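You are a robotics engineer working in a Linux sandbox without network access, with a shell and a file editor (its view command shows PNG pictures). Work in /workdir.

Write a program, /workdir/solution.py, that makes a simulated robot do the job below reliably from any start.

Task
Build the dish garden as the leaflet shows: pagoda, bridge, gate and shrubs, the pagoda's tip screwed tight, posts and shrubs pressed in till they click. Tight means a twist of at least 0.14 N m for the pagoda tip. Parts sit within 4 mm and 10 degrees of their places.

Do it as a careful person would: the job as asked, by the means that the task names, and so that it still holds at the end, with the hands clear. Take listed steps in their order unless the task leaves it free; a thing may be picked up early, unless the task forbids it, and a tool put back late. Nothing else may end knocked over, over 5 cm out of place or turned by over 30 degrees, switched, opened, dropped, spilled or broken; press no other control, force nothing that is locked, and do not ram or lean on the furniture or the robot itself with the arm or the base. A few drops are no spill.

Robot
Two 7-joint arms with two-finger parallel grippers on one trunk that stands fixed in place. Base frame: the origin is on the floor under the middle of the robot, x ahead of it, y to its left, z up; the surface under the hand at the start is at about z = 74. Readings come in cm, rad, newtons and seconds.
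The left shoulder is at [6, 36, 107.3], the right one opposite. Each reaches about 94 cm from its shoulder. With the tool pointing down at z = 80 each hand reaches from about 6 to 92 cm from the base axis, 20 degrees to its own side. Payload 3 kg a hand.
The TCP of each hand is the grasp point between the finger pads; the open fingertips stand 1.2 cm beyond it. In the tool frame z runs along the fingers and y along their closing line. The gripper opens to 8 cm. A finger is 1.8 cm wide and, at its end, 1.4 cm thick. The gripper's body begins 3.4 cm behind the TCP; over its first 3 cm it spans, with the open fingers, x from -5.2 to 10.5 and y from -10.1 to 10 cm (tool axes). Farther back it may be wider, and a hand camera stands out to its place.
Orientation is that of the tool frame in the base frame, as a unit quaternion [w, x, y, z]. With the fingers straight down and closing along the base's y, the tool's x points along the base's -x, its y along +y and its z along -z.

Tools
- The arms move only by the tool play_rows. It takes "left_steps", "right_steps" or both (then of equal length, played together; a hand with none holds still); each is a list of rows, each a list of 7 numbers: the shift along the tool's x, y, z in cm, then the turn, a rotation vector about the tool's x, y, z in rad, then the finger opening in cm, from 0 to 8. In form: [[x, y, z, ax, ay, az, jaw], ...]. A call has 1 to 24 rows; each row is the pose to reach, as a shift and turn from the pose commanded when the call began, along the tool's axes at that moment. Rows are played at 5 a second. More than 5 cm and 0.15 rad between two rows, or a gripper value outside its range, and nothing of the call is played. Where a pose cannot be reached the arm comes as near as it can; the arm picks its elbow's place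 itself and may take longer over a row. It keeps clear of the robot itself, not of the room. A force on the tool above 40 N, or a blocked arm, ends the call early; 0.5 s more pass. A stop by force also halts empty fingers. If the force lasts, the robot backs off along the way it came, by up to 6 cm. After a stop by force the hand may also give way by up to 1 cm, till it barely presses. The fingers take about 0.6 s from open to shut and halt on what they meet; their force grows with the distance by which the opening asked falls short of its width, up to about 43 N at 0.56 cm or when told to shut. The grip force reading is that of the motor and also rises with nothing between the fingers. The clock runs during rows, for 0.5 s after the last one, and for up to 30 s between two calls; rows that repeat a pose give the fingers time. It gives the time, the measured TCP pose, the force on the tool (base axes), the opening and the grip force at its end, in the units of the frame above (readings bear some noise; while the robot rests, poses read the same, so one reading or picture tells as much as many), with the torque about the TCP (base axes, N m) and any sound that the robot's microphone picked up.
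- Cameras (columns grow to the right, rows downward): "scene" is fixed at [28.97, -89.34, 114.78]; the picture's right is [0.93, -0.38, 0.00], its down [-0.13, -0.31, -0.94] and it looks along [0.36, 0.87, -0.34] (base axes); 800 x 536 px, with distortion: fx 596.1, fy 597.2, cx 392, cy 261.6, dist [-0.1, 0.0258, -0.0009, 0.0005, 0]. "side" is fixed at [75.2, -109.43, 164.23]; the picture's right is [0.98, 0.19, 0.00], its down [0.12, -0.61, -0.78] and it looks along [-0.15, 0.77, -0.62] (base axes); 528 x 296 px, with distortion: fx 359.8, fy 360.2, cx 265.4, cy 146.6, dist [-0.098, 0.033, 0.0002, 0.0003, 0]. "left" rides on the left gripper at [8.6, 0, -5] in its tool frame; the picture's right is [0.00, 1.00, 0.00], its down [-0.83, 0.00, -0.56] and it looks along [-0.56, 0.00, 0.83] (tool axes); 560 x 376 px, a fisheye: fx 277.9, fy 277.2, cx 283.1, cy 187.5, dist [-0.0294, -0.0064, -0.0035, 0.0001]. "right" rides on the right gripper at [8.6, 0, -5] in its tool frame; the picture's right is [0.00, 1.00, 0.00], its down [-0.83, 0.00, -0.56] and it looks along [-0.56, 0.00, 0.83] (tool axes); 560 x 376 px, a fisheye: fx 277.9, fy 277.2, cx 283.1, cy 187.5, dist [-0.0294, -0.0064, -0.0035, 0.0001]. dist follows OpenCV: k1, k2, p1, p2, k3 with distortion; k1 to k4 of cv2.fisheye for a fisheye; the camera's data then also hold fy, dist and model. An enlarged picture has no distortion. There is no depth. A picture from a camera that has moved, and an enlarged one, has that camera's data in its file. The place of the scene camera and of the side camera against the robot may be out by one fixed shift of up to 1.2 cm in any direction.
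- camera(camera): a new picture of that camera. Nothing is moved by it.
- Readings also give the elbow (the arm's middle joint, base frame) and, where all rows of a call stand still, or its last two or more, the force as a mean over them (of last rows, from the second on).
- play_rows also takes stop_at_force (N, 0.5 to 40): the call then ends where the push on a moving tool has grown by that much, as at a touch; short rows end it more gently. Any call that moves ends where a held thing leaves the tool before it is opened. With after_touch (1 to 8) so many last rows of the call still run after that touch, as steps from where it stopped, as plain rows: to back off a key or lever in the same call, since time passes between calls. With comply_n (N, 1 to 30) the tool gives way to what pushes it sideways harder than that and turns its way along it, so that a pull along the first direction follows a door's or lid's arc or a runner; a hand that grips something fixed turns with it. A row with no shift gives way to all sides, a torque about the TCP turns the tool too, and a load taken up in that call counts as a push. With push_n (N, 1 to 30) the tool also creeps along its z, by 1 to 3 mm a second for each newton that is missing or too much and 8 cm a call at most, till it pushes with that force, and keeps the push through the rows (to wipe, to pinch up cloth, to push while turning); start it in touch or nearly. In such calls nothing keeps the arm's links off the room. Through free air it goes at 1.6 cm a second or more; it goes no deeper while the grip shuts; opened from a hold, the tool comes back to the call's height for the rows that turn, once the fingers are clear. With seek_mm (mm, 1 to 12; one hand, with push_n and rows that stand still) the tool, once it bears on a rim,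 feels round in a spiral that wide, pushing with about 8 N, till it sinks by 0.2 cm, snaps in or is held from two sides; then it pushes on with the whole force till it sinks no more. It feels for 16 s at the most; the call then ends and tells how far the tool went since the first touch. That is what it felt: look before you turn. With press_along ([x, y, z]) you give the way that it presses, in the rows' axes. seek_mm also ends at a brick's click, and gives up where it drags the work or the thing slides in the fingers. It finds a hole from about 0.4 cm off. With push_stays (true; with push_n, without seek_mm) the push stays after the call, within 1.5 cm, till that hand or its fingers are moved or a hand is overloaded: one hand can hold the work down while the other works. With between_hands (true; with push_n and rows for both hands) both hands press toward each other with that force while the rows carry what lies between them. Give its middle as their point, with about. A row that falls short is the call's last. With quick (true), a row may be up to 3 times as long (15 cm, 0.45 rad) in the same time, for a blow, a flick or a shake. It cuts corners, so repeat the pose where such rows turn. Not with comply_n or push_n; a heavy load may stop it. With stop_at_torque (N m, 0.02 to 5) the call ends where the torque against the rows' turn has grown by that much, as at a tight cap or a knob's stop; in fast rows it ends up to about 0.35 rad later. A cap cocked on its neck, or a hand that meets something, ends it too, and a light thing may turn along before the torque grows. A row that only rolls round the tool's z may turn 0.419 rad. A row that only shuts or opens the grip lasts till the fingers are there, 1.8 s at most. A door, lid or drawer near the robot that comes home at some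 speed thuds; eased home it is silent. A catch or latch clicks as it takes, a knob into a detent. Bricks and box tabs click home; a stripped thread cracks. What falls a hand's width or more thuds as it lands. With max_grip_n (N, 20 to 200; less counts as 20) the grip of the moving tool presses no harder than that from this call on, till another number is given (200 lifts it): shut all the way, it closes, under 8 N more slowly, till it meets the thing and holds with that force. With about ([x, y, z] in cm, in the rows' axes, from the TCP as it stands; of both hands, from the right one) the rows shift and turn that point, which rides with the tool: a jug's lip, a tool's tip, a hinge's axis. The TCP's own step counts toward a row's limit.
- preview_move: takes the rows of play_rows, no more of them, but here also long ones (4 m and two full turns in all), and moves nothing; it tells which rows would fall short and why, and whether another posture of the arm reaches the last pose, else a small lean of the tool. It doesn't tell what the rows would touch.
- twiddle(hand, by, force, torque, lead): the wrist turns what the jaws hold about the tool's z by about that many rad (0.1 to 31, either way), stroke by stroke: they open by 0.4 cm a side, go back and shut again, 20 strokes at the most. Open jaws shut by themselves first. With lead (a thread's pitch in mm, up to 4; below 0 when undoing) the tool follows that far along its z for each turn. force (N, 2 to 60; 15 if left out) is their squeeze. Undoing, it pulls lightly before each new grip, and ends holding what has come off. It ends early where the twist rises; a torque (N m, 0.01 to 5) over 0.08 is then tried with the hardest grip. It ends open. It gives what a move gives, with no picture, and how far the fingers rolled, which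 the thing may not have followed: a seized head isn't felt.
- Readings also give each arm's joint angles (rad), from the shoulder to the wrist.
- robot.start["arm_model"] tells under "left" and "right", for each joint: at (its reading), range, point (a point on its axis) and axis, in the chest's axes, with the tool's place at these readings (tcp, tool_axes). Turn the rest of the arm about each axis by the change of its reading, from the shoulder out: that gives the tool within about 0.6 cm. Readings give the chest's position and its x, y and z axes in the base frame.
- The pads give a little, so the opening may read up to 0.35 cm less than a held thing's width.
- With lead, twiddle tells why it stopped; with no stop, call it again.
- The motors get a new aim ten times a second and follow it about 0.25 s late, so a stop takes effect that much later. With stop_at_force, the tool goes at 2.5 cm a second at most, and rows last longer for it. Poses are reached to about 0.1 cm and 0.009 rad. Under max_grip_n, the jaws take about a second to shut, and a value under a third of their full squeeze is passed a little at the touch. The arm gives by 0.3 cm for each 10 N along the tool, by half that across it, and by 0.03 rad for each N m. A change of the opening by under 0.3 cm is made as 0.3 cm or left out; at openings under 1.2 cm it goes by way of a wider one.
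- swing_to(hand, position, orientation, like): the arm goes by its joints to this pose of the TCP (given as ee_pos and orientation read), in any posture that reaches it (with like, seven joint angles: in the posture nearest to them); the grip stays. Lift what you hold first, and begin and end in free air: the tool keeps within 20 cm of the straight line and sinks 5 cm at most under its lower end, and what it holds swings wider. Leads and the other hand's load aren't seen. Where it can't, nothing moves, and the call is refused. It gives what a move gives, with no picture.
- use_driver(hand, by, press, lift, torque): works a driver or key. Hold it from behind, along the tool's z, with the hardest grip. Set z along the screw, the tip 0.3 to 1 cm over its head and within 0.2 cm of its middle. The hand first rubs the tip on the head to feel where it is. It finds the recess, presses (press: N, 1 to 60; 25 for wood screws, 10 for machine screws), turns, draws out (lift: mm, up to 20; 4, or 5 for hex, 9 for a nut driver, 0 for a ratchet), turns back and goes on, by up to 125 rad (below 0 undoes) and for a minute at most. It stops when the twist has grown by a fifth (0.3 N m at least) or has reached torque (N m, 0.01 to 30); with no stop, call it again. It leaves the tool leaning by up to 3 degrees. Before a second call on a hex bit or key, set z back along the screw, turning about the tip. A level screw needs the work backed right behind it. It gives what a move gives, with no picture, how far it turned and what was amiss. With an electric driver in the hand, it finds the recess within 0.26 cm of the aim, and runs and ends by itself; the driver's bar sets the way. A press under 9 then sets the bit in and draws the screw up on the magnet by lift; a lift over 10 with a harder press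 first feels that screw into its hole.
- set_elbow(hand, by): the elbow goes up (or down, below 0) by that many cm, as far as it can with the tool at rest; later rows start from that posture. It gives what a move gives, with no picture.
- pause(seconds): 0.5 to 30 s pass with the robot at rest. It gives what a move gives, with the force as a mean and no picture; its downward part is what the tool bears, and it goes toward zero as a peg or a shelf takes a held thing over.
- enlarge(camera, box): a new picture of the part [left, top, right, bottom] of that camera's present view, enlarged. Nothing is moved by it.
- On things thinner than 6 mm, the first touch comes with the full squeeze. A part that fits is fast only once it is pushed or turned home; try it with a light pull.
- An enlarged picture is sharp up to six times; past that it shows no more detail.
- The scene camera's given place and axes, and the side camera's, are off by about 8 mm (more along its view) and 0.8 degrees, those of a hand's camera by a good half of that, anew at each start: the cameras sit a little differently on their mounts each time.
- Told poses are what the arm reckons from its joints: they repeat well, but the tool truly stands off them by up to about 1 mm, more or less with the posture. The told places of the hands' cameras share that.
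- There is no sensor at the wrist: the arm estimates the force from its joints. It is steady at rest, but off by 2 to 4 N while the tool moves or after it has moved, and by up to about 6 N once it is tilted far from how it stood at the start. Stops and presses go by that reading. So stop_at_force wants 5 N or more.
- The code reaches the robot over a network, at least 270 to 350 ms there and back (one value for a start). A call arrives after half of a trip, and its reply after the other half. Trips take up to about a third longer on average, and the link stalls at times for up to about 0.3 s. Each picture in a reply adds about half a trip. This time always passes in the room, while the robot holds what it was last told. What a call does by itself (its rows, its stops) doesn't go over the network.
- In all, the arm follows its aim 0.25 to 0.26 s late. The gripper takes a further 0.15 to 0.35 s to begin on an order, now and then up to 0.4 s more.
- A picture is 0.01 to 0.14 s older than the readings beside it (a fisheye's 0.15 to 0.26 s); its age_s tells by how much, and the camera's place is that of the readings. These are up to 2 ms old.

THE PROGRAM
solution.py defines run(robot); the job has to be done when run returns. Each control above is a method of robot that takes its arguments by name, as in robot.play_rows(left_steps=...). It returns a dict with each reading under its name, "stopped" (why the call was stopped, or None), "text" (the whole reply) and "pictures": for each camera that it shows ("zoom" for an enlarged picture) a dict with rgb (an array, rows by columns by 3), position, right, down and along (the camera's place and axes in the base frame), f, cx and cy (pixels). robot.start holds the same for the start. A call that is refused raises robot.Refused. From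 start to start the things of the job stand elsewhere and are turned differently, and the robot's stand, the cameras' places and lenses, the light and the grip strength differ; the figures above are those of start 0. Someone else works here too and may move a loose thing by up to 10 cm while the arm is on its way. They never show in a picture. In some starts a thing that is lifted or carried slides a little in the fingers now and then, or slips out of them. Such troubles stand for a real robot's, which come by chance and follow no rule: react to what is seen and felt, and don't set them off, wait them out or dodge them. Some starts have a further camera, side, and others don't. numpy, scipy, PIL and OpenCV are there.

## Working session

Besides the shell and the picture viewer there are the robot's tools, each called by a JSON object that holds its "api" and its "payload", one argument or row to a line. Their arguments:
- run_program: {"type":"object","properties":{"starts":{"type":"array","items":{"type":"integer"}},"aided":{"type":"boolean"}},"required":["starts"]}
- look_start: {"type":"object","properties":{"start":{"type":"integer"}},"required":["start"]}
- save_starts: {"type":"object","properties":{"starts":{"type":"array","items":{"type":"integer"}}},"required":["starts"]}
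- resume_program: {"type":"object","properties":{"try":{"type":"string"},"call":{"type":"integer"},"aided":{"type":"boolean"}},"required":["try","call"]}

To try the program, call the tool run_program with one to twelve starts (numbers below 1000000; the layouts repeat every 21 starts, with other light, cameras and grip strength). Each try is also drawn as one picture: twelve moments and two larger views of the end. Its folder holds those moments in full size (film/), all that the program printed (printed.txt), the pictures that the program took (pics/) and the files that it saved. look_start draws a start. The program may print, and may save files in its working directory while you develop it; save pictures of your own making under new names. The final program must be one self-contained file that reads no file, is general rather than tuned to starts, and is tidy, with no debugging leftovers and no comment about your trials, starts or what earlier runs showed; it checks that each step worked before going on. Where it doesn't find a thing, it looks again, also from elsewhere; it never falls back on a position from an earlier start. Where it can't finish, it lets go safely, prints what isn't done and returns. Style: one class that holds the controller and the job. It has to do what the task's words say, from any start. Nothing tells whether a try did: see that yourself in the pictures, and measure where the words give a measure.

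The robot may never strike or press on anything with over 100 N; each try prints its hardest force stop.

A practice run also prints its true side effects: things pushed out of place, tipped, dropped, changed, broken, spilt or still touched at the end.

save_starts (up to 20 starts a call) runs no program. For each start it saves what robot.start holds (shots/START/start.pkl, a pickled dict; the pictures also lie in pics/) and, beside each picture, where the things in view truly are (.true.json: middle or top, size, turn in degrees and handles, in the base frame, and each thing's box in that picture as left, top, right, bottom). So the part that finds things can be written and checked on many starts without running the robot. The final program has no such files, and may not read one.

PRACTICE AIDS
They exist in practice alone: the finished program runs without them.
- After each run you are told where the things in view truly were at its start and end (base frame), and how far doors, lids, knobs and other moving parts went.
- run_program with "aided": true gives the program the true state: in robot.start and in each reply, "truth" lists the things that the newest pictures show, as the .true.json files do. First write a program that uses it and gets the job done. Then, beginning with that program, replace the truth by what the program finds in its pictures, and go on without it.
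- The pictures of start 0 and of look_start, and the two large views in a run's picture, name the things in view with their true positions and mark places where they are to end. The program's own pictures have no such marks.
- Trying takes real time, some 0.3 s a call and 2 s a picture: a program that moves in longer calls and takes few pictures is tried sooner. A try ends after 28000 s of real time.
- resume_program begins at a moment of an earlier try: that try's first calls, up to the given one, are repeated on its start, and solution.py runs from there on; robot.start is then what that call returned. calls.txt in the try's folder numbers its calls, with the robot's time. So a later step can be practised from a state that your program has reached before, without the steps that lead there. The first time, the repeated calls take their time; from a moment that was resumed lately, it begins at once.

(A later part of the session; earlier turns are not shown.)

{"api": "run_program", "payload": {
  "starts": [45,46,49,52,53,54,55,57,58,59],
  "aided": true
}}

```text
start 45: the program ran to its end; ended at 873 s after 335 calls; force stops 0; side effects: none; picture: runs/038_start45/film.png
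truly, at the start (base frame, cm): garden dish middle [60.0, 1.0, 82.4], turned 178.0 degrees; pagoda plinth middle [91.5, -28.4, 75.7], turned -115.0 degrees; large roof middle [82.7, -40.3, 75.0], turned -90.0 degrees; large storey middle [64.4, -14.4, 74.9], turned 123.0 degrees; medium roof middle [73.6, -25.5, 74.9], turned -20.0 degrees; small storey middle [65.7, -26.9, 74.8], turned -104.0 degrees; small roof middle [52.0, -19.4, 74.8], turned -61.0 degrees; bridge railing middle [76.4, 41.1, 78.0], turned -68.0 degrees; bridge railing middle [80.4, 30.9, 78.0], turned -68.0 degrees; bridge deck middle [53.9, -31.0, 75.2], turned 88.0 degrees; gate lintel middle [51.4, 24.6, 74.7], turned -126.0 degrees; pagoda tip middle [73.7, -13.7, 75.1], turned -178.0 degrees; gate post middle [70.4, 37.2, 79.2], turned 112.0 degrees; gate post middle [72.6, 31.6, 79.2], turned 112.0 degrees; green shrub middle [53.1, 37.4, 75.9], turned -67.0 degrees; red shrub middle [71.8, 24.3, 76.3], turned -81.0 degrees
truly, at the end (base frame, cm): garden dish middle [60.0, 1.0, 82.4], turned 178.0 degrees; pagoda plinth middle [51.3, -2.6, 78.9], turned -2.0 degrees; large roof middle [51.4, -2.6, 81.6], turned 178.0 degrees; large storey middle [51.4, -2.6, 83.6], turned 178.0 degrees; medium roof middle [51.4, -2.6, 85.4], turned -92.0 degrees; small storey middle [51.4, -2.7, 87.2], turned -92.0 degrees; small roof middle [51.3, -2.7, 88.8], turned -93.0 degrees; bridge railing middle [61.2, 6.3, 80.2], turned 178.0 degrees; bridge railing middle [61.1, 2.8, 80.2], turned -2.0 degrees; bridge deck middle [61.2, 4.5, 78.4], turned -2.0 degrees; gate lintel middle [51.4, 24.6, 74.7], turned -126.0 degrees; pagoda tip middle [51.4, -2.6, 91.5], turned -11.0 degrees; gate post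 middle [70.4, 37.1, 79.2], turned 112.0 degrees; gate post middle [72.6, 31.6, 79.2], turned 112.0 degrees; green shrub middle [53.1, 37.4, 75.9], turned -67.0 degrees; red shrub middle [46.4, -14.1, 75.9], turned 59.0 degrees
Trying again: the left hand did not get to its place.
Trying again: the left hand did not get to its place.
Trying again: the left hand did not get to its place.
Trying again: the left hand did not get to its place.
Trying again: the red shrub is no longer where it was.
Trace debug abort at red shrub
END t 872.7 calls 335 real 946

start 46: the program ran to its end; ended at 1432 s after 584 calls; force stops 0; side effects: garden rail1 is still touched; picture: runs/038_start46/film.png
truly, at the start (base frame, cm): garden dish middle [68.5, 3.6, 82.4], turned -83.0 degrees; pagoda plinth middle [52.6, -37.5, 75.7], turned -32.0 degrees; large roof middle [78.6, -25.3, 75.0], turned 115.0 degrees; large storey middle [51.8, -23.1, 74.9], turned -42.0 degrees; medium roof middle [67.8, -29.5, 74.9], turned -96.0 degrees; small storey middle [57.6, -20.9, 74.8], turned 0.0 degrees; small roof middle [72.3, -37.7, 74.8], turned 148.0 degrees; bridge railing middle [71.9, 41.1, 78.0], turned -81.0 degrees; bridge railing middle [73.5, 30.2, 78.0], turned -81.0 degrees; bridge deck middle [49.3, -9.1, 75.2], turned -83.0 degrees; gate lintel middle [42.7, 3.5, 74.7], turned 3.0 degrees; pagoda tip middle [91.0, -26.9, 75.1], turned -90.0 degrees; gate post middle [65.2, 38.6, 79.2], turned 99.0 degrees; gate post middle [66.1, 32.6, 79.2], turned 99.0 degrees; green shrub middle [48.5, 23.2, 75.9], turned 165.0 degrees; red shrub middle [94.3, 29.2, 75.9], turned -16.0 degrees
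truly, at the end (base frame, cm): garden dish middle [68.5, 3.6, 82.4], turned -83.0 degrees; pagoda plinth middle [73.6, -4.4, 78.9], turned -83.0 degrees; large roof middle [73.5, -4.4, 81.6], turned -83.0 degrees; large storey middle [73.5, -4.3, 83.6], turned -82.0 degrees; medium roof middle [73.5, -4.4, 85.4], turned 97.0 degrees; small storey middle [73.5, -4.3, 87.2], turned 97.0 degrees; small roof middle [73.5, -4.3, 88.8], turned 6.0 degrees; bridge railing middle [62.4, 5.6, 82.6], turned -84.0 degrees; bridge railing middle [66.7, 4.4, 80.2], turned 97.0 degrees; bridge deck middle [65.0, 4.1, 78.4], turned -83.0 degrees; gate lintel middle [42.7, 3.5, 74.7], turned 3.0 degrees; pagoda tip middle [73.5, -4.4, 91.5], turned -79.0 degrees; gate post middle [65.3, 38.6, 79.2], turned 99.0 degrees; gate post middle [66.2, 32.6, 79.2], turned 99.0 degrees; green shrub middle [48.5, 23.2, 75.9], turned 165.0 degrees; red shrub middle [94.3, 29.2, 75.9], turned -16.0 degrees
Trying again: the medium roof is no longer where it was.
Trying again: the railing does not go in.
Trying again: the railing does not go in.
Trying again: the railing does not go in.
Trying again: the railing does not go in.
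Trying again: the railing does not go in.
Trace debug abort at railing
END t 1431.4 calls 584 real 1996

start 49: the program ran to its end; ended at 1160 s after 473 calls; force stops 0; side effects: none; picture: runs/038_start49/film.png
truly, at the start (base frame, cm): garden dish middle [73.2, 4.5, 82.4], turned -91.0 degrees; pagoda plinth middle [49.3, -13.6, 75.7], turned -172.0 degrees; large roof middle [50.5, -31.1, 75.0], turned 62.0 degrees; large storey middle [63.6, -29.7, 74.9], turned -72.0 degrees; medium roof middle [71.5, -17.1, 74.9], turned -129.0 degrees; small storey middle [81.3, -13.7, 74.8], turned -176.0 degrees; small roof middle [57.7, -40.5, 74.8], turned 35.0 degrees; bridge railing middle [74.5, 38.0, 78.0], turned -90.0 degrees; bridge railing middle [74.5, 27.0, 78.0], turned -90.0 degrees; bridge deck middle [51.8, -3.3, 75.2], turned -66.0 degrees; gate lintel middle [55.6, 17.5, 74.7], turned 84.0 degrees; pagoda tip middle [55.4, 7.3, 75.1], turned 175.0 degrees; gate post middle [67.5, 36.5, 79.2], turned 90.0 degrees; gate post middle [67.5, 30.5, 79.2], turned 90.0 degrees; green shrub middle [76.1, 51.0, 75.9], turned 76.0 degrees; red shrub middle [86.7, 39.2, 76.3], turned 91.0 degrees
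truly, at the end (base frame, cm): garden dish middle [73.2, 4.5, 82.4], turned -92.0 degrees; pagoda plinth middle [77.0, -4.2, 78.9], turned 88.0 degrees; large roof middle [77.0, -4.2, 81.6], turned -2.0 degrees; large storey middle [77.0, -4.2, 83.6], turned 179.0 degrees; medium roof middle [77.0, -4.2, 85.4], turned 179.0 degrees; small storey middle [77.0, -4.2, 87.2], turned 178.0 degrees; small roof middle [77.0, -4.2, 88.8], turned 178.0 degrees; bridge railing middle [68.0, 5.5, 80.2], turned -91.0 degrees; bridge railing middle [71.4, 5.4, 80.2], turned 88.0 degrees; bridge deck middle [69.7, 5.5, 78.4], turned -92.0 degrees; gate lintel middle [70.0, 14.5, 84.5], turned 89.0 degrees; pagoda tip middle [77.0, -4.2, 91.5], turned 100.0 degrees; gate post middle [73.1, 14.5, 80.5], turned 13.0 degrees; gate post middle [66.9, 14.6, 80.5], turned 43.0 degrees; green shrub middle [79.5, 14.3, 79.1], turned 14.0 degrees; red shrub middle [79.1, 6.3, 79.1], turned -88.0 degrees
The dish garden is built.
END t 1160.2 calls 473 real 1283

start 52: the program ran to its end; ended at 1255 s after 492 calls; force stops 0; side effects: none; picture: runs/038_start52/film.png
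truly, at the start (base frame, cm): garden dish middle [72.5, -2.6, 82.4], turned -91.0 degrees; pagoda plinth middle [51.0, -4.9, 75.7], turned -46.0 degrees; large roof middle [48.6, -20.8, 75.0], turned 98.0 degrees; large storey middle [64.8, -52.9, 74.9], turned 139.0 degrees; medium roof middle [75.6, -43.9, 74.9], turned 49.0 degrees; small storey middle [67.3, -26.3, 74.8], turned -19.0 degrees; small roof middle [57.3, -32.0, 74.8], turned 86.0 degrees; bridge railing middle [74.5, 33.0, 78.0], turned -90.0 degrees; bridge railing middle [74.5, 22.0, 78.0], turned -90.0 degrees; bridge deck middle [44.5, 7.2, 75.2], turned -27.0 degrees; gate lintel middle [57.5, 24.1, 74.7], turned 3.0 degrees; pagoda tip middle [70.7, -21.6, 75.1], turned -164.0 degrees; gate post middle [67.5, 31.5, 79.2], turned 90.0 degrees; gate post middle [67.5, 25.5, 79.2], turned 90.0 degrees; green shrub middle [94.6, 42.3, 75.9], turned 178.0 degrees; red shrub middle [91.1, 24.1, 75.9], turned -13.0 degrees
truly, at the end (base frame, cm): garden dish middle [72.5, -2.6, 82.4], turned -91.0 degrees; pagoda plinth middle [76.3, -11.2, 78.9], turned 178.0 degrees; large roof middle [76.3, -11.2, 81.6], turned -1.0 degrees; large storey middle [76.3, -11.2, 83.6], turned 89.0 degrees; medium roof middle [76.4, -11.2, 85.4], turned 89.0 degrees; small storey middle [76.4, -11.2, 87.2], turned 89.0 degrees; small roof middle [76.3, -11.2, 88.8], turned -91.0 degrees; bridge railing middle [67.4, -1.5, 80.2], turned -91.0 degrees; bridge railing middle [70.7, -1.6, 80.2], turned 89.0 degrees; bridge deck middle [69.0, -1.5, 78.4], turned -91.0 degrees; gate lintel middle [69.3, 7.5, 84.5], turned 89.0 degrees; pagoda tip middle [76.3, -11.2, 91.5], turned 109.0 degrees; gate post middle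 [72.4, 7.4, 80.5], turned 101.0 degrees; gate post middle [66.2, 7.5, 80.5], turned -153.0 degrees; green shrub middle [66.8, -13.3, 79.1], turned 103.0 degrees; red shrub middle [78.4, -0.8, 79.1], turned -2.0 degrees
Trying again: the large storey slipped out of the fingers.
The dish garden is built.
END t 1254.4 calls 492 real 1388

start 53: the program ran to its end; ended at 1088 s after 446 calls; force stops 0; side effects: garden rail2 is still touched; picture: runs/038_start53/film.png
truly, at the start (base frame, cm): garden dish middle [76.4, -1.1, 82.4], turned 98.0 degrees; pagoda plinth middle [55.0, -43.3, 75.7], turned -153.0 degrees; large roof middle [83.6, -23.9, 75.0], turned -177.0 degrees; large storey middle [80.1, -33.1, 74.9], turned -90.0 degrees; medium roof middle [71.7, -22.4, 74.9], turned -129.0 degrees; small storey middle [64.8, -21.8, 74.8], turned 8.0 degrees; small roof middle [90.2, -34.8, 74.8], turned 37.0 degrees; bridge railing middle [87.8, 33.6, 78.0], turned -91.0 degrees; bridge railing middle [87.7, 22.6, 78.0], turned -91.0 degrees; bridge deck middle [51.7, -22.9, 75.2], turned -130.0 degrees; gate lintel middle [50.1, -10.8, 74.7], turned -42.0 degrees; pagoda tip middle [59.7, -5.0, 75.1], turned -139.0 degrees; gate post middle [80.8, 32.2, 79.2], turned 89.0 degrees; gate post middle [80.7, 26.2, 79.2], turned 89.0 degrees; green shrub middle [83.4, 39.5, 76.3], turned 170.0 degrees; red shrub middle [70.0, 33.7, 75.9], turned 169.0 degrees
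truly, at the end (base frame, cm): garden dish middle [76.3, -1.1, 82.4], turned 98.0 degrees; pagoda plinth middle [71.2, 6.8, 78.9], turned 98.0 degrees; large roof middle [71.2, 6.8, 81.6], turned -82.0 degrees; large storey middle [71.1, 6.8, 83.6], turned -82.0 degrees; medium roof middle [71.2, 6.7, 85.4], turned -172.0 degrees; small storey middle [71.2, 6.8, 87.2], turned -172.0 degrees; small roof middle [71.2, 6.7, 88.8], turned 98.0 degrees; bridge railing middle [78.2, -1.8, 80.2], turned -82.0 degrees; bridge railing middle [51.4, -0.4, 99.0], turned -62.0 degrees; bridge deck middle [80.0, -1.6, 78.4], turned 98.0 degrees; gate lintel middle [50.1, -10.8, 74.7], turned -42.0 degrees; pagoda tip middle [71.2, 6.7, 91.5], turned -123.0 degrees; gate post middle [80.6, 32.1, 79.2], turned 90.0 degrees; gate post middle [80.6, 26.1, 79.2], turned 90.0 degrees; green shrub middle [83.3, 39.5, 76.3], turned 168.0 degrees; red shrub middle [70.0, 33.7, 75.9], turned 169.0 degrees
Trying again: the large roof is no longer where it was.
Trace debug abort at railing
END t 1086.9 calls 446 real 1239

start 54: the program ran to its end; ended at 1519 s after 590 calls; force stops 0; side effects: none; picture: runs/038_start54/film.png
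truly, at the start (base frame, cm): garden dish middle [68.5, -4.7, 82.4], turned -92.0 degrees; pagoda plinth middle [63.8, -47.0, 75.7], turned 167.0 degrees; large roof middle [74.3, -52.8, 75.0], turned 132.0 degrees; large storey middle [47.9, -12.5, 74.9], turned 19.0 degrees; medium roof middle [88.9, -40.4, 74.9], turned 8.0 degrees; small storey middle [71.0, -38.1, 74.8], turned 156.0 degrees; small roof middle [57.4, -25.5, 74.8], turned 112.0 degrees; bridge railing middle [74.5, 33.0, 78.0], turned -90.0 degrees; bridge railing middle [74.5, 22.0, 78.0], turned -90.0 degrees; bridge deck middle [48.0, -1.9, 75.2], turned -140.0 degrees; gate lintel middle [47.6, 16.7, 74.7], turned -167.0 degrees; pagoda tip middle [47.5, -36.1, 75.1], turned 169.0 degrees; gate post middle [67.5, 31.5, 79.2], turned 90.0 degrees; gate post middle [67.5, 25.5, 79.2], turned 90.0 degrees; green shrub middle [74.4, 45.1, 75.9], turned -94.0 degrees; red shrub middle [91.3, 17.7, 75.9], turned -174.0 degrees
truly, at the end (base frame, cm): garden dish middle [68.6, -4.8, 82.4], turned -92.0 degrees; pagoda plinth middle [72.2, -13.4, 78.9], turned -92.0 degrees; large roof middle [72.2, -13.4, 81.6], turned -2.0 degrees; large storey middle [72.2, -13.4, 83.6], turned 88.0 degrees; medium roof middle [72.2, -13.5, 85.4], turned -92.0 degrees; small storey middle [72.2, -13.4, 87.2], turned 178.0 degrees; small roof middle [72.2, -13.4, 88.8], turned 88.0 degrees; bridge railing middle [63.4, -3.5, 80.2], turned -92.0 degrees; bridge railing middle [66.9, -3.7, 80.2], turned 88.0 degrees; bridge deck middle [65.2, -3.7, 78.4], turned -92.0 degrees; gate lintel middle [65.5, 5.4, 84.5], turned -92.0 degrees; pagoda tip middle [72.2, -13.4, 91.5], turned 75.0 degrees; gate post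 middle [68.6, 5.3, 80.5], turned -107.0 degrees; gate post middle [62.4, 5.5, 80.5], turned 147.0 degrees; green shrub middle [75.0, 5.0, 79.1], turned 13.0 degrees; red shrub middle [74.4, -3.0, 79.1], turned -17.0 degrees
Trying again: the small roof is not in its place.
Trying again: the small roof is not in its place.
Trying again: the left hand did not get to its place.
Trying again: the left hand did not get to its place.
The dish garden is built.
END t 1518.5 calls 590 real 1668

start 55: the program ran to its end; ended at 1300 s after 506 calls; force stops 0; side effects: none; picture: runs/038_start55/film.png
truly, at the start (base frame, cm): garden dish middle [65.7, -5.7, 82.4], turned -91.0 degrees; pagoda plinth middle [82.1, -33.1, 75.7], turned -20.0 degrees; large roof middle [75.5, -51.9, 75.0], turned -88.0 degrees; large storey middle [69.7, -26.8, 74.9], turned 21.0 degrees; medium roof middle [54.4, -34.7, 74.9], turned 26.0 degrees; small storey middle [64.5, -25.3, 74.8], turned -180.0 degrees; small roof middle [70.7, -35.7, 74.8], turned -81.0 degrees; bridge railing middle [73.9, 42.7, 78.0], turned -91.0 degrees; bridge railing middle [73.7, 31.7, 78.0], turned -91.0 degrees; bridge deck middle [48.1, -15.8, 75.2], turned -132.0 degrees; gate lintel middle [49.9, 20.6, 74.7], turned -55.0 degrees; pagoda tip middle [87.4, -23.1, 75.1], turned 174.0 degrees; gate post middle [66.8, 41.3, 79.2], turned 89.0 degrees; gate post middle [66.7, 35.3, 79.2], turned 89.0 degrees; green shrub middle [62.3, 47.3, 76.1], turned -76.0 degrees; red shrub middle [88.9, 33.7, 75.9], turned -1.0 degrees
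truly, at the end (base frame, cm): garden dish middle [65.7, -5.7, 82.4], turned -91.0 degrees; pagoda plinth middle [69.5, -14.2, 78.9], turned 179.0 degrees; large roof middle [69.5, -14.3, 81.6], turned 90.0 degrees; large storey middle [69.6, -14.2, 83.6], turned 179.0 degrees; medium roof middle [69.6, -14.2, 85.4], turned 89.0 degrees; small storey middle [69.5, -14.3, 87.2], turned -91.0 degrees; small roof middle [69.6, -14.3, 88.8], turned -91.0 degrees; bridge railing middle [60.4, -4.7, 80.2], turned -90.0 degrees; bridge railing middle [63.8, -4.8, 80.2], turned 90.0 degrees; bridge deck middle [62.1, -4.7, 78.4], turned -90.0 degrees; gate lintel middle [62.3, 4.3, 84.5], turned -91.0 degrees; pagoda tip middle [69.6, -14.3, 91.5], turned 99.0 degrees; gate post middle [59.2, 4.4, 80.5], turned 44.0 degrees; gate post middle [65.4, 4.3, 80.5], turned -106.0 degrees; green shrub middle [71.8, 4.2, 79.1], turned -1.0 degrees; red shrub middle [71.5, -3.8, 79.1], turned -30.0 degrees
The dish garden is built.
END t 1299.7 calls 506 real 1455

start 57: the program ran to its end; ended at 1433 s after 570 calls; force stops 0; side effects: none; picture: runs/038_start57/film.png
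truly, at the start (base frame, cm): garden dish middle [72.6, -5.4, 82.4], turned -94.0 degrees; pagoda plinth middle [76.0, -43.7, 75.7], turned -91.0 degrees; large roof middle [46.4, -31.4, 75.0], turned -153.0 degrees; large storey middle [54.3, -38.6, 74.9], turned -58.0 degrees; medium roof middle [78.0, -33.6, 74.9], turned 89.0 degrees; small storey middle [57.5, -44.1, 74.8], turned 68.0 degrees; small roof middle [86.0, -36.8, 74.8], turned 149.0 degrees; bridge railing middle [74.5, 28.0, 78.0], turned -90.0 degrees; bridge railing middle [74.5, 17.0, 78.0], turned -90.0 degrees; bridge deck middle [50.1, 10.6, 75.2], turned 168.0 degrees; gate lintel middle [55.0, 21.1, 74.7], turned -132.0 degrees; pagoda tip middle [65.7, -27.5, 75.1], turned 89.0 degrees; gate post middle [67.5, 26.5, 79.2], turned 90.0 degrees; gate post middle [67.5, 20.5, 79.2], turned 90.0 degrees; green shrub middle [92.9, 32.8, 75.9], turned 15.0 degrees; red shrub middle [59.3, 30.6, 75.9], turned 48.0 degrees
truly, at the end (base frame, cm): garden dish middle [72.6, -5.4, 82.4], turned -94.0 degrees; pagoda plinth middle [75.9, -14.2, 78.9], turned -94.0 degrees; large roof middle [75.9, -14.2, 81.6], turned 86.0 degrees; large storey middle [75.9, -14.2, 83.6], turned 176.0 degrees; medium roof middle [75.9, -14.2, 85.4], turned 86.0 degrees; small storey middle [75.9, -14.1, 87.2], turned 176.0 degrees; small roof middle [76.0, -14.2, 88.8], turned -4.0 degrees; bridge railing middle [67.4, -4.0, 80.2], turned -93.0 degrees; bridge railing middle [70.9, -4.3, 80.2], turned 87.0 degrees; bridge deck middle [69.1, -4.2, 78.4], turned 86.0 degrees; gate lintel middle [69.7, 4.8, 84.5], turned -94.0 degrees; pagoda tip middle [75.9, -14.2, 91.5], turned -144.0 degrees; gate post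 middle [66.7, 5.0, 80.5], turned 41.0 degrees; gate post middle [72.9, 4.6, 80.5], turned 11.0 degrees; green shrub middle [79.3, 4.1, 79.1], turned 71.0 degrees; red shrub middle [78.5, -3.8, 79.1], turned 67.0 degrees
Trying again: the plinth slipped out of the fingers.
Trying again: the small storey is no longer where it was.
Trying again: the small roof slipped out of the fingers.
Trying again: the tip does not show clearly in the fingers.
Trying again: the deck slipped out of the fingers.
The dish garden is built.
END t 1433.1 calls 570 real 1607

start 58: the program ran to its end; ended at 1320 s after 513 calls; force stops 0; side effects: none; picture: runs/038_start58/film.png
truly, at the start (base frame, cm): garden dish middle [72.2, 7.8, 82.4], turned -87.0 degrees; pagoda plinth middle [67.8, -23.4, 75.7], turned -118.0 degrees; large roof middle [84.1, -24.0, 75.0], turned 179.0 degrees; large storey middle [54.0, -23.0, 74.9], turned -32.0 degrees; medium roof middle [59.5, -15.0, 74.9], turned -175.0 degrees; small storey middle [64.6, -38.7, 74.8], turned -155.0 degrees; small roof middle [67.3, -16.2, 74.8], turned -79.0 degrees; bridge railing middle [75.2, 45.3, 78.0], turned -90.0 degrees; bridge railing middle [75.3, 34.3, 78.0], turned -90.0 degrees; bridge deck middle [45.5, 7.6, 75.2], turned -104.0 degrees; gate lintel middle [50.1, 31.5, 74.7], turned -40.0 degrees; pagoda tip middle [79.7, -12.4, 75.1], turned 120.0 degrees; gate post middle [68.3, 43.8, 79.2], turned 90.0 degrees; gate post middle [68.3, 37.8, 79.2], turned 90.0 degrees; green shrub middle [94.6, 33.5, 75.9], turned 26.0 degrees; red shrub middle [58.9, 53.3, 75.9], turned -150.0 degrees
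truly, at the end (base frame, cm): garden dish middle [72.2, 7.8, 82.4], turned -87.0 degrees; pagoda plinth middle [76.6, -0.4, 78.9], turned -177.0 degrees; large roof middle [76.6, -0.4, 81.6], turned -177.0 degrees; large storey middle [76.7, -0.4, 83.6], turned -87.0 degrees; medium roof middle [76.6, -0.4, 85.4], turned -177.0 degrees; small storey middle [76.6, -0.4, 87.2], turned 93.0 degrees; small roof middle [76.6, -0.4, 88.8], turned 3.0 degrees; bridge railing middle [67.0, 8.5, 80.2], turned -87.0 degrees; bridge railing middle [70.4, 8.7, 80.2], turned 93.0 degrees; bridge deck middle [68.7, 8.6, 78.4], turned -87.0 degrees; gate lintel middle [68.3, 17.6, 84.5], turned -87.0 degrees; pagoda tip middle [76.6, -0.5, 91.5], turned -126.0 degrees; gate post middle [65.1, 17.5, 80.5], turned 47.0 degrees; gate post middle [71.3, 17.8, 80.5], turned 48.0 degrees; green shrub middle [67.2, -3.3, 79.1], turned -177.0 degrees; red shrub middle [77.9, 10.1, 79.1], turned -13.0 degrees
Trying again: the tip was not caught.
The dish garden is built.
END t 1320.0 calls 513 real 1506

start 59: the program ran to its end; ended at 1218 s after 505 calls; force stops 0; side effects: none; picture: runs/038_start59/film.png
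truly, at the start (base frame, cm): garden dish middle [70.7, -12.0, 82.4], turned -91.0 degrees; pagoda plinth middle [71.0, -36.5, 75.7], turned 32.0 degrees; large roof middle [75.1, -47.9, 75.0], turned 31.0 degrees; large storey middle [61.2, -44.6, 74.9], turned 27.0 degrees; medium roof middle [44.9, -22.1, 74.9], turned -166.0 degrees; small storey middle [57.9, -52.3, 74.8], turned -16.0 degrees; small roof middle [62.1, -31.5, 74.8], turned -5.0 degrees; bridge railing middle [70.9, 24.4, 78.0], turned -83.0 degrees; bridge railing middle [72.2, 13.5, 78.0], turned -83.0 degrees; bridge deck middle [50.8, 12.8, 75.2], turned 100.0 degrees; gate lintel middle [51.8, -10.0, 74.7], turned -38.0 degrees; pagoda tip middle [88.6, -36.1, 75.1], turned -106.0 degrees; gate post middle [64.1, 22.1, 79.2], turned 97.0 degrees; gate post middle [64.8, 16.1, 79.2], turned 97.0 degrees; green shrub middle [91.1, 32.3, 75.9], turned -27.0 degrees; red shrub middle [45.9, 26.1, 75.9], turned 97.0 degrees
truly, at the end (base frame, cm): garden dish middle [70.7, -12.1, 82.4], turned -91.0 degrees; pagoda plinth middle [74.7, -20.6, 78.9], turned 179.0 degrees; large roof middle [74.7, -20.5, 81.6], turned -1.0 degrees; large storey middle [74.7, -20.6, 83.6], turned 89.0 degrees; medium roof middle [74.7, -20.6, 85.4], turned -91.0 degrees; small storey middle [74.7, -20.5, 87.2], turned 89.0 degrees; small roof middle [74.7, -20.6, 88.8], turned -91.0 degrees; bridge railing middle [65.5, -11.0, 80.2], turned -91.0 degrees; bridge railing middle [68.9, -11.1, 80.2], turned 89.0 degrees; bridge deck middle [67.2, -11.1, 78.4], turned 89.0 degrees; gate lintel middle [67.3, -2.1, 84.5], turned -91.0 degrees; pagoda tip middle [74.6, -20.6, 91.5], turned 92.0 degrees; gate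 post middle [70.4, -2.1, 80.5], turned 16.0 degrees; gate post middle [64.2, -2.0, 80.5], turned 103.0 degrees; green shrub middle [65.1, -22.8, 79.1], turned 104.0 degrees; red shrub middle [76.5, -10.1, 79.1], turned -1.0 degrees
Trying again: the lintel is no longer where it was.
The dish garden is built.
END t 1217.9 calls 505 real 1431
```

```bash
cd /workdir && ls && wc -l p*.py x_log.py && ls runs | tail -15
```

```text
ba.py
ba2.py
build.py
dev.py
dishviews.pkl
e1.py
e2.py
e3.py
e4.py
e5.py
eye0.pkl
lg.sh
lib0.py
m1.py
m2.py
m3.py
m4.py
mont.py
off.py
old
ortho.py
p1_geometry.py
p2_shapes.py
p3_vision.py
p4_arm.py
p5_kinds.py
p6_finder.py
p7_job.py
pics
pr.sh
runs
shots
sk.py
solution.py
start0
sub.py
t1.py
t10.py
t11.py
t12.py
t13.py
t14.py
t15.py
t16.py
t17.py
t18.py
t19.py
t2.py
t20.py
t21.py
t22.py
t23.py
t24.py
t25.py
t26.py
t27.py
t28.py
t3.py
t4.py
t5.py
t6.py
t7.py
t8.py
t9.py
t_clear.py
tr.py
tx.sh
v
why.py
x_a.py
x_b.py
x_const.py
x_core.py
x_g.py
x_h.py
x_kin.py
x_log.py
x_survey.py
zk.py
   103 p1_geometry.py
   155 p2_shapes.py
   238 p3_vision.py
   177 p4_arm.py
   222 p5_kinds.py
   229 p6_finder.py
   942 p7_job.py
   107 x_log.py
  2173 total
037_start18
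037_start19
037_start20
037_start6
037_start9
038_start45
038_start46
038_start49
038_start52
038_start53
038_start54
038_start55
038_start57
038_start58
038_start59
```

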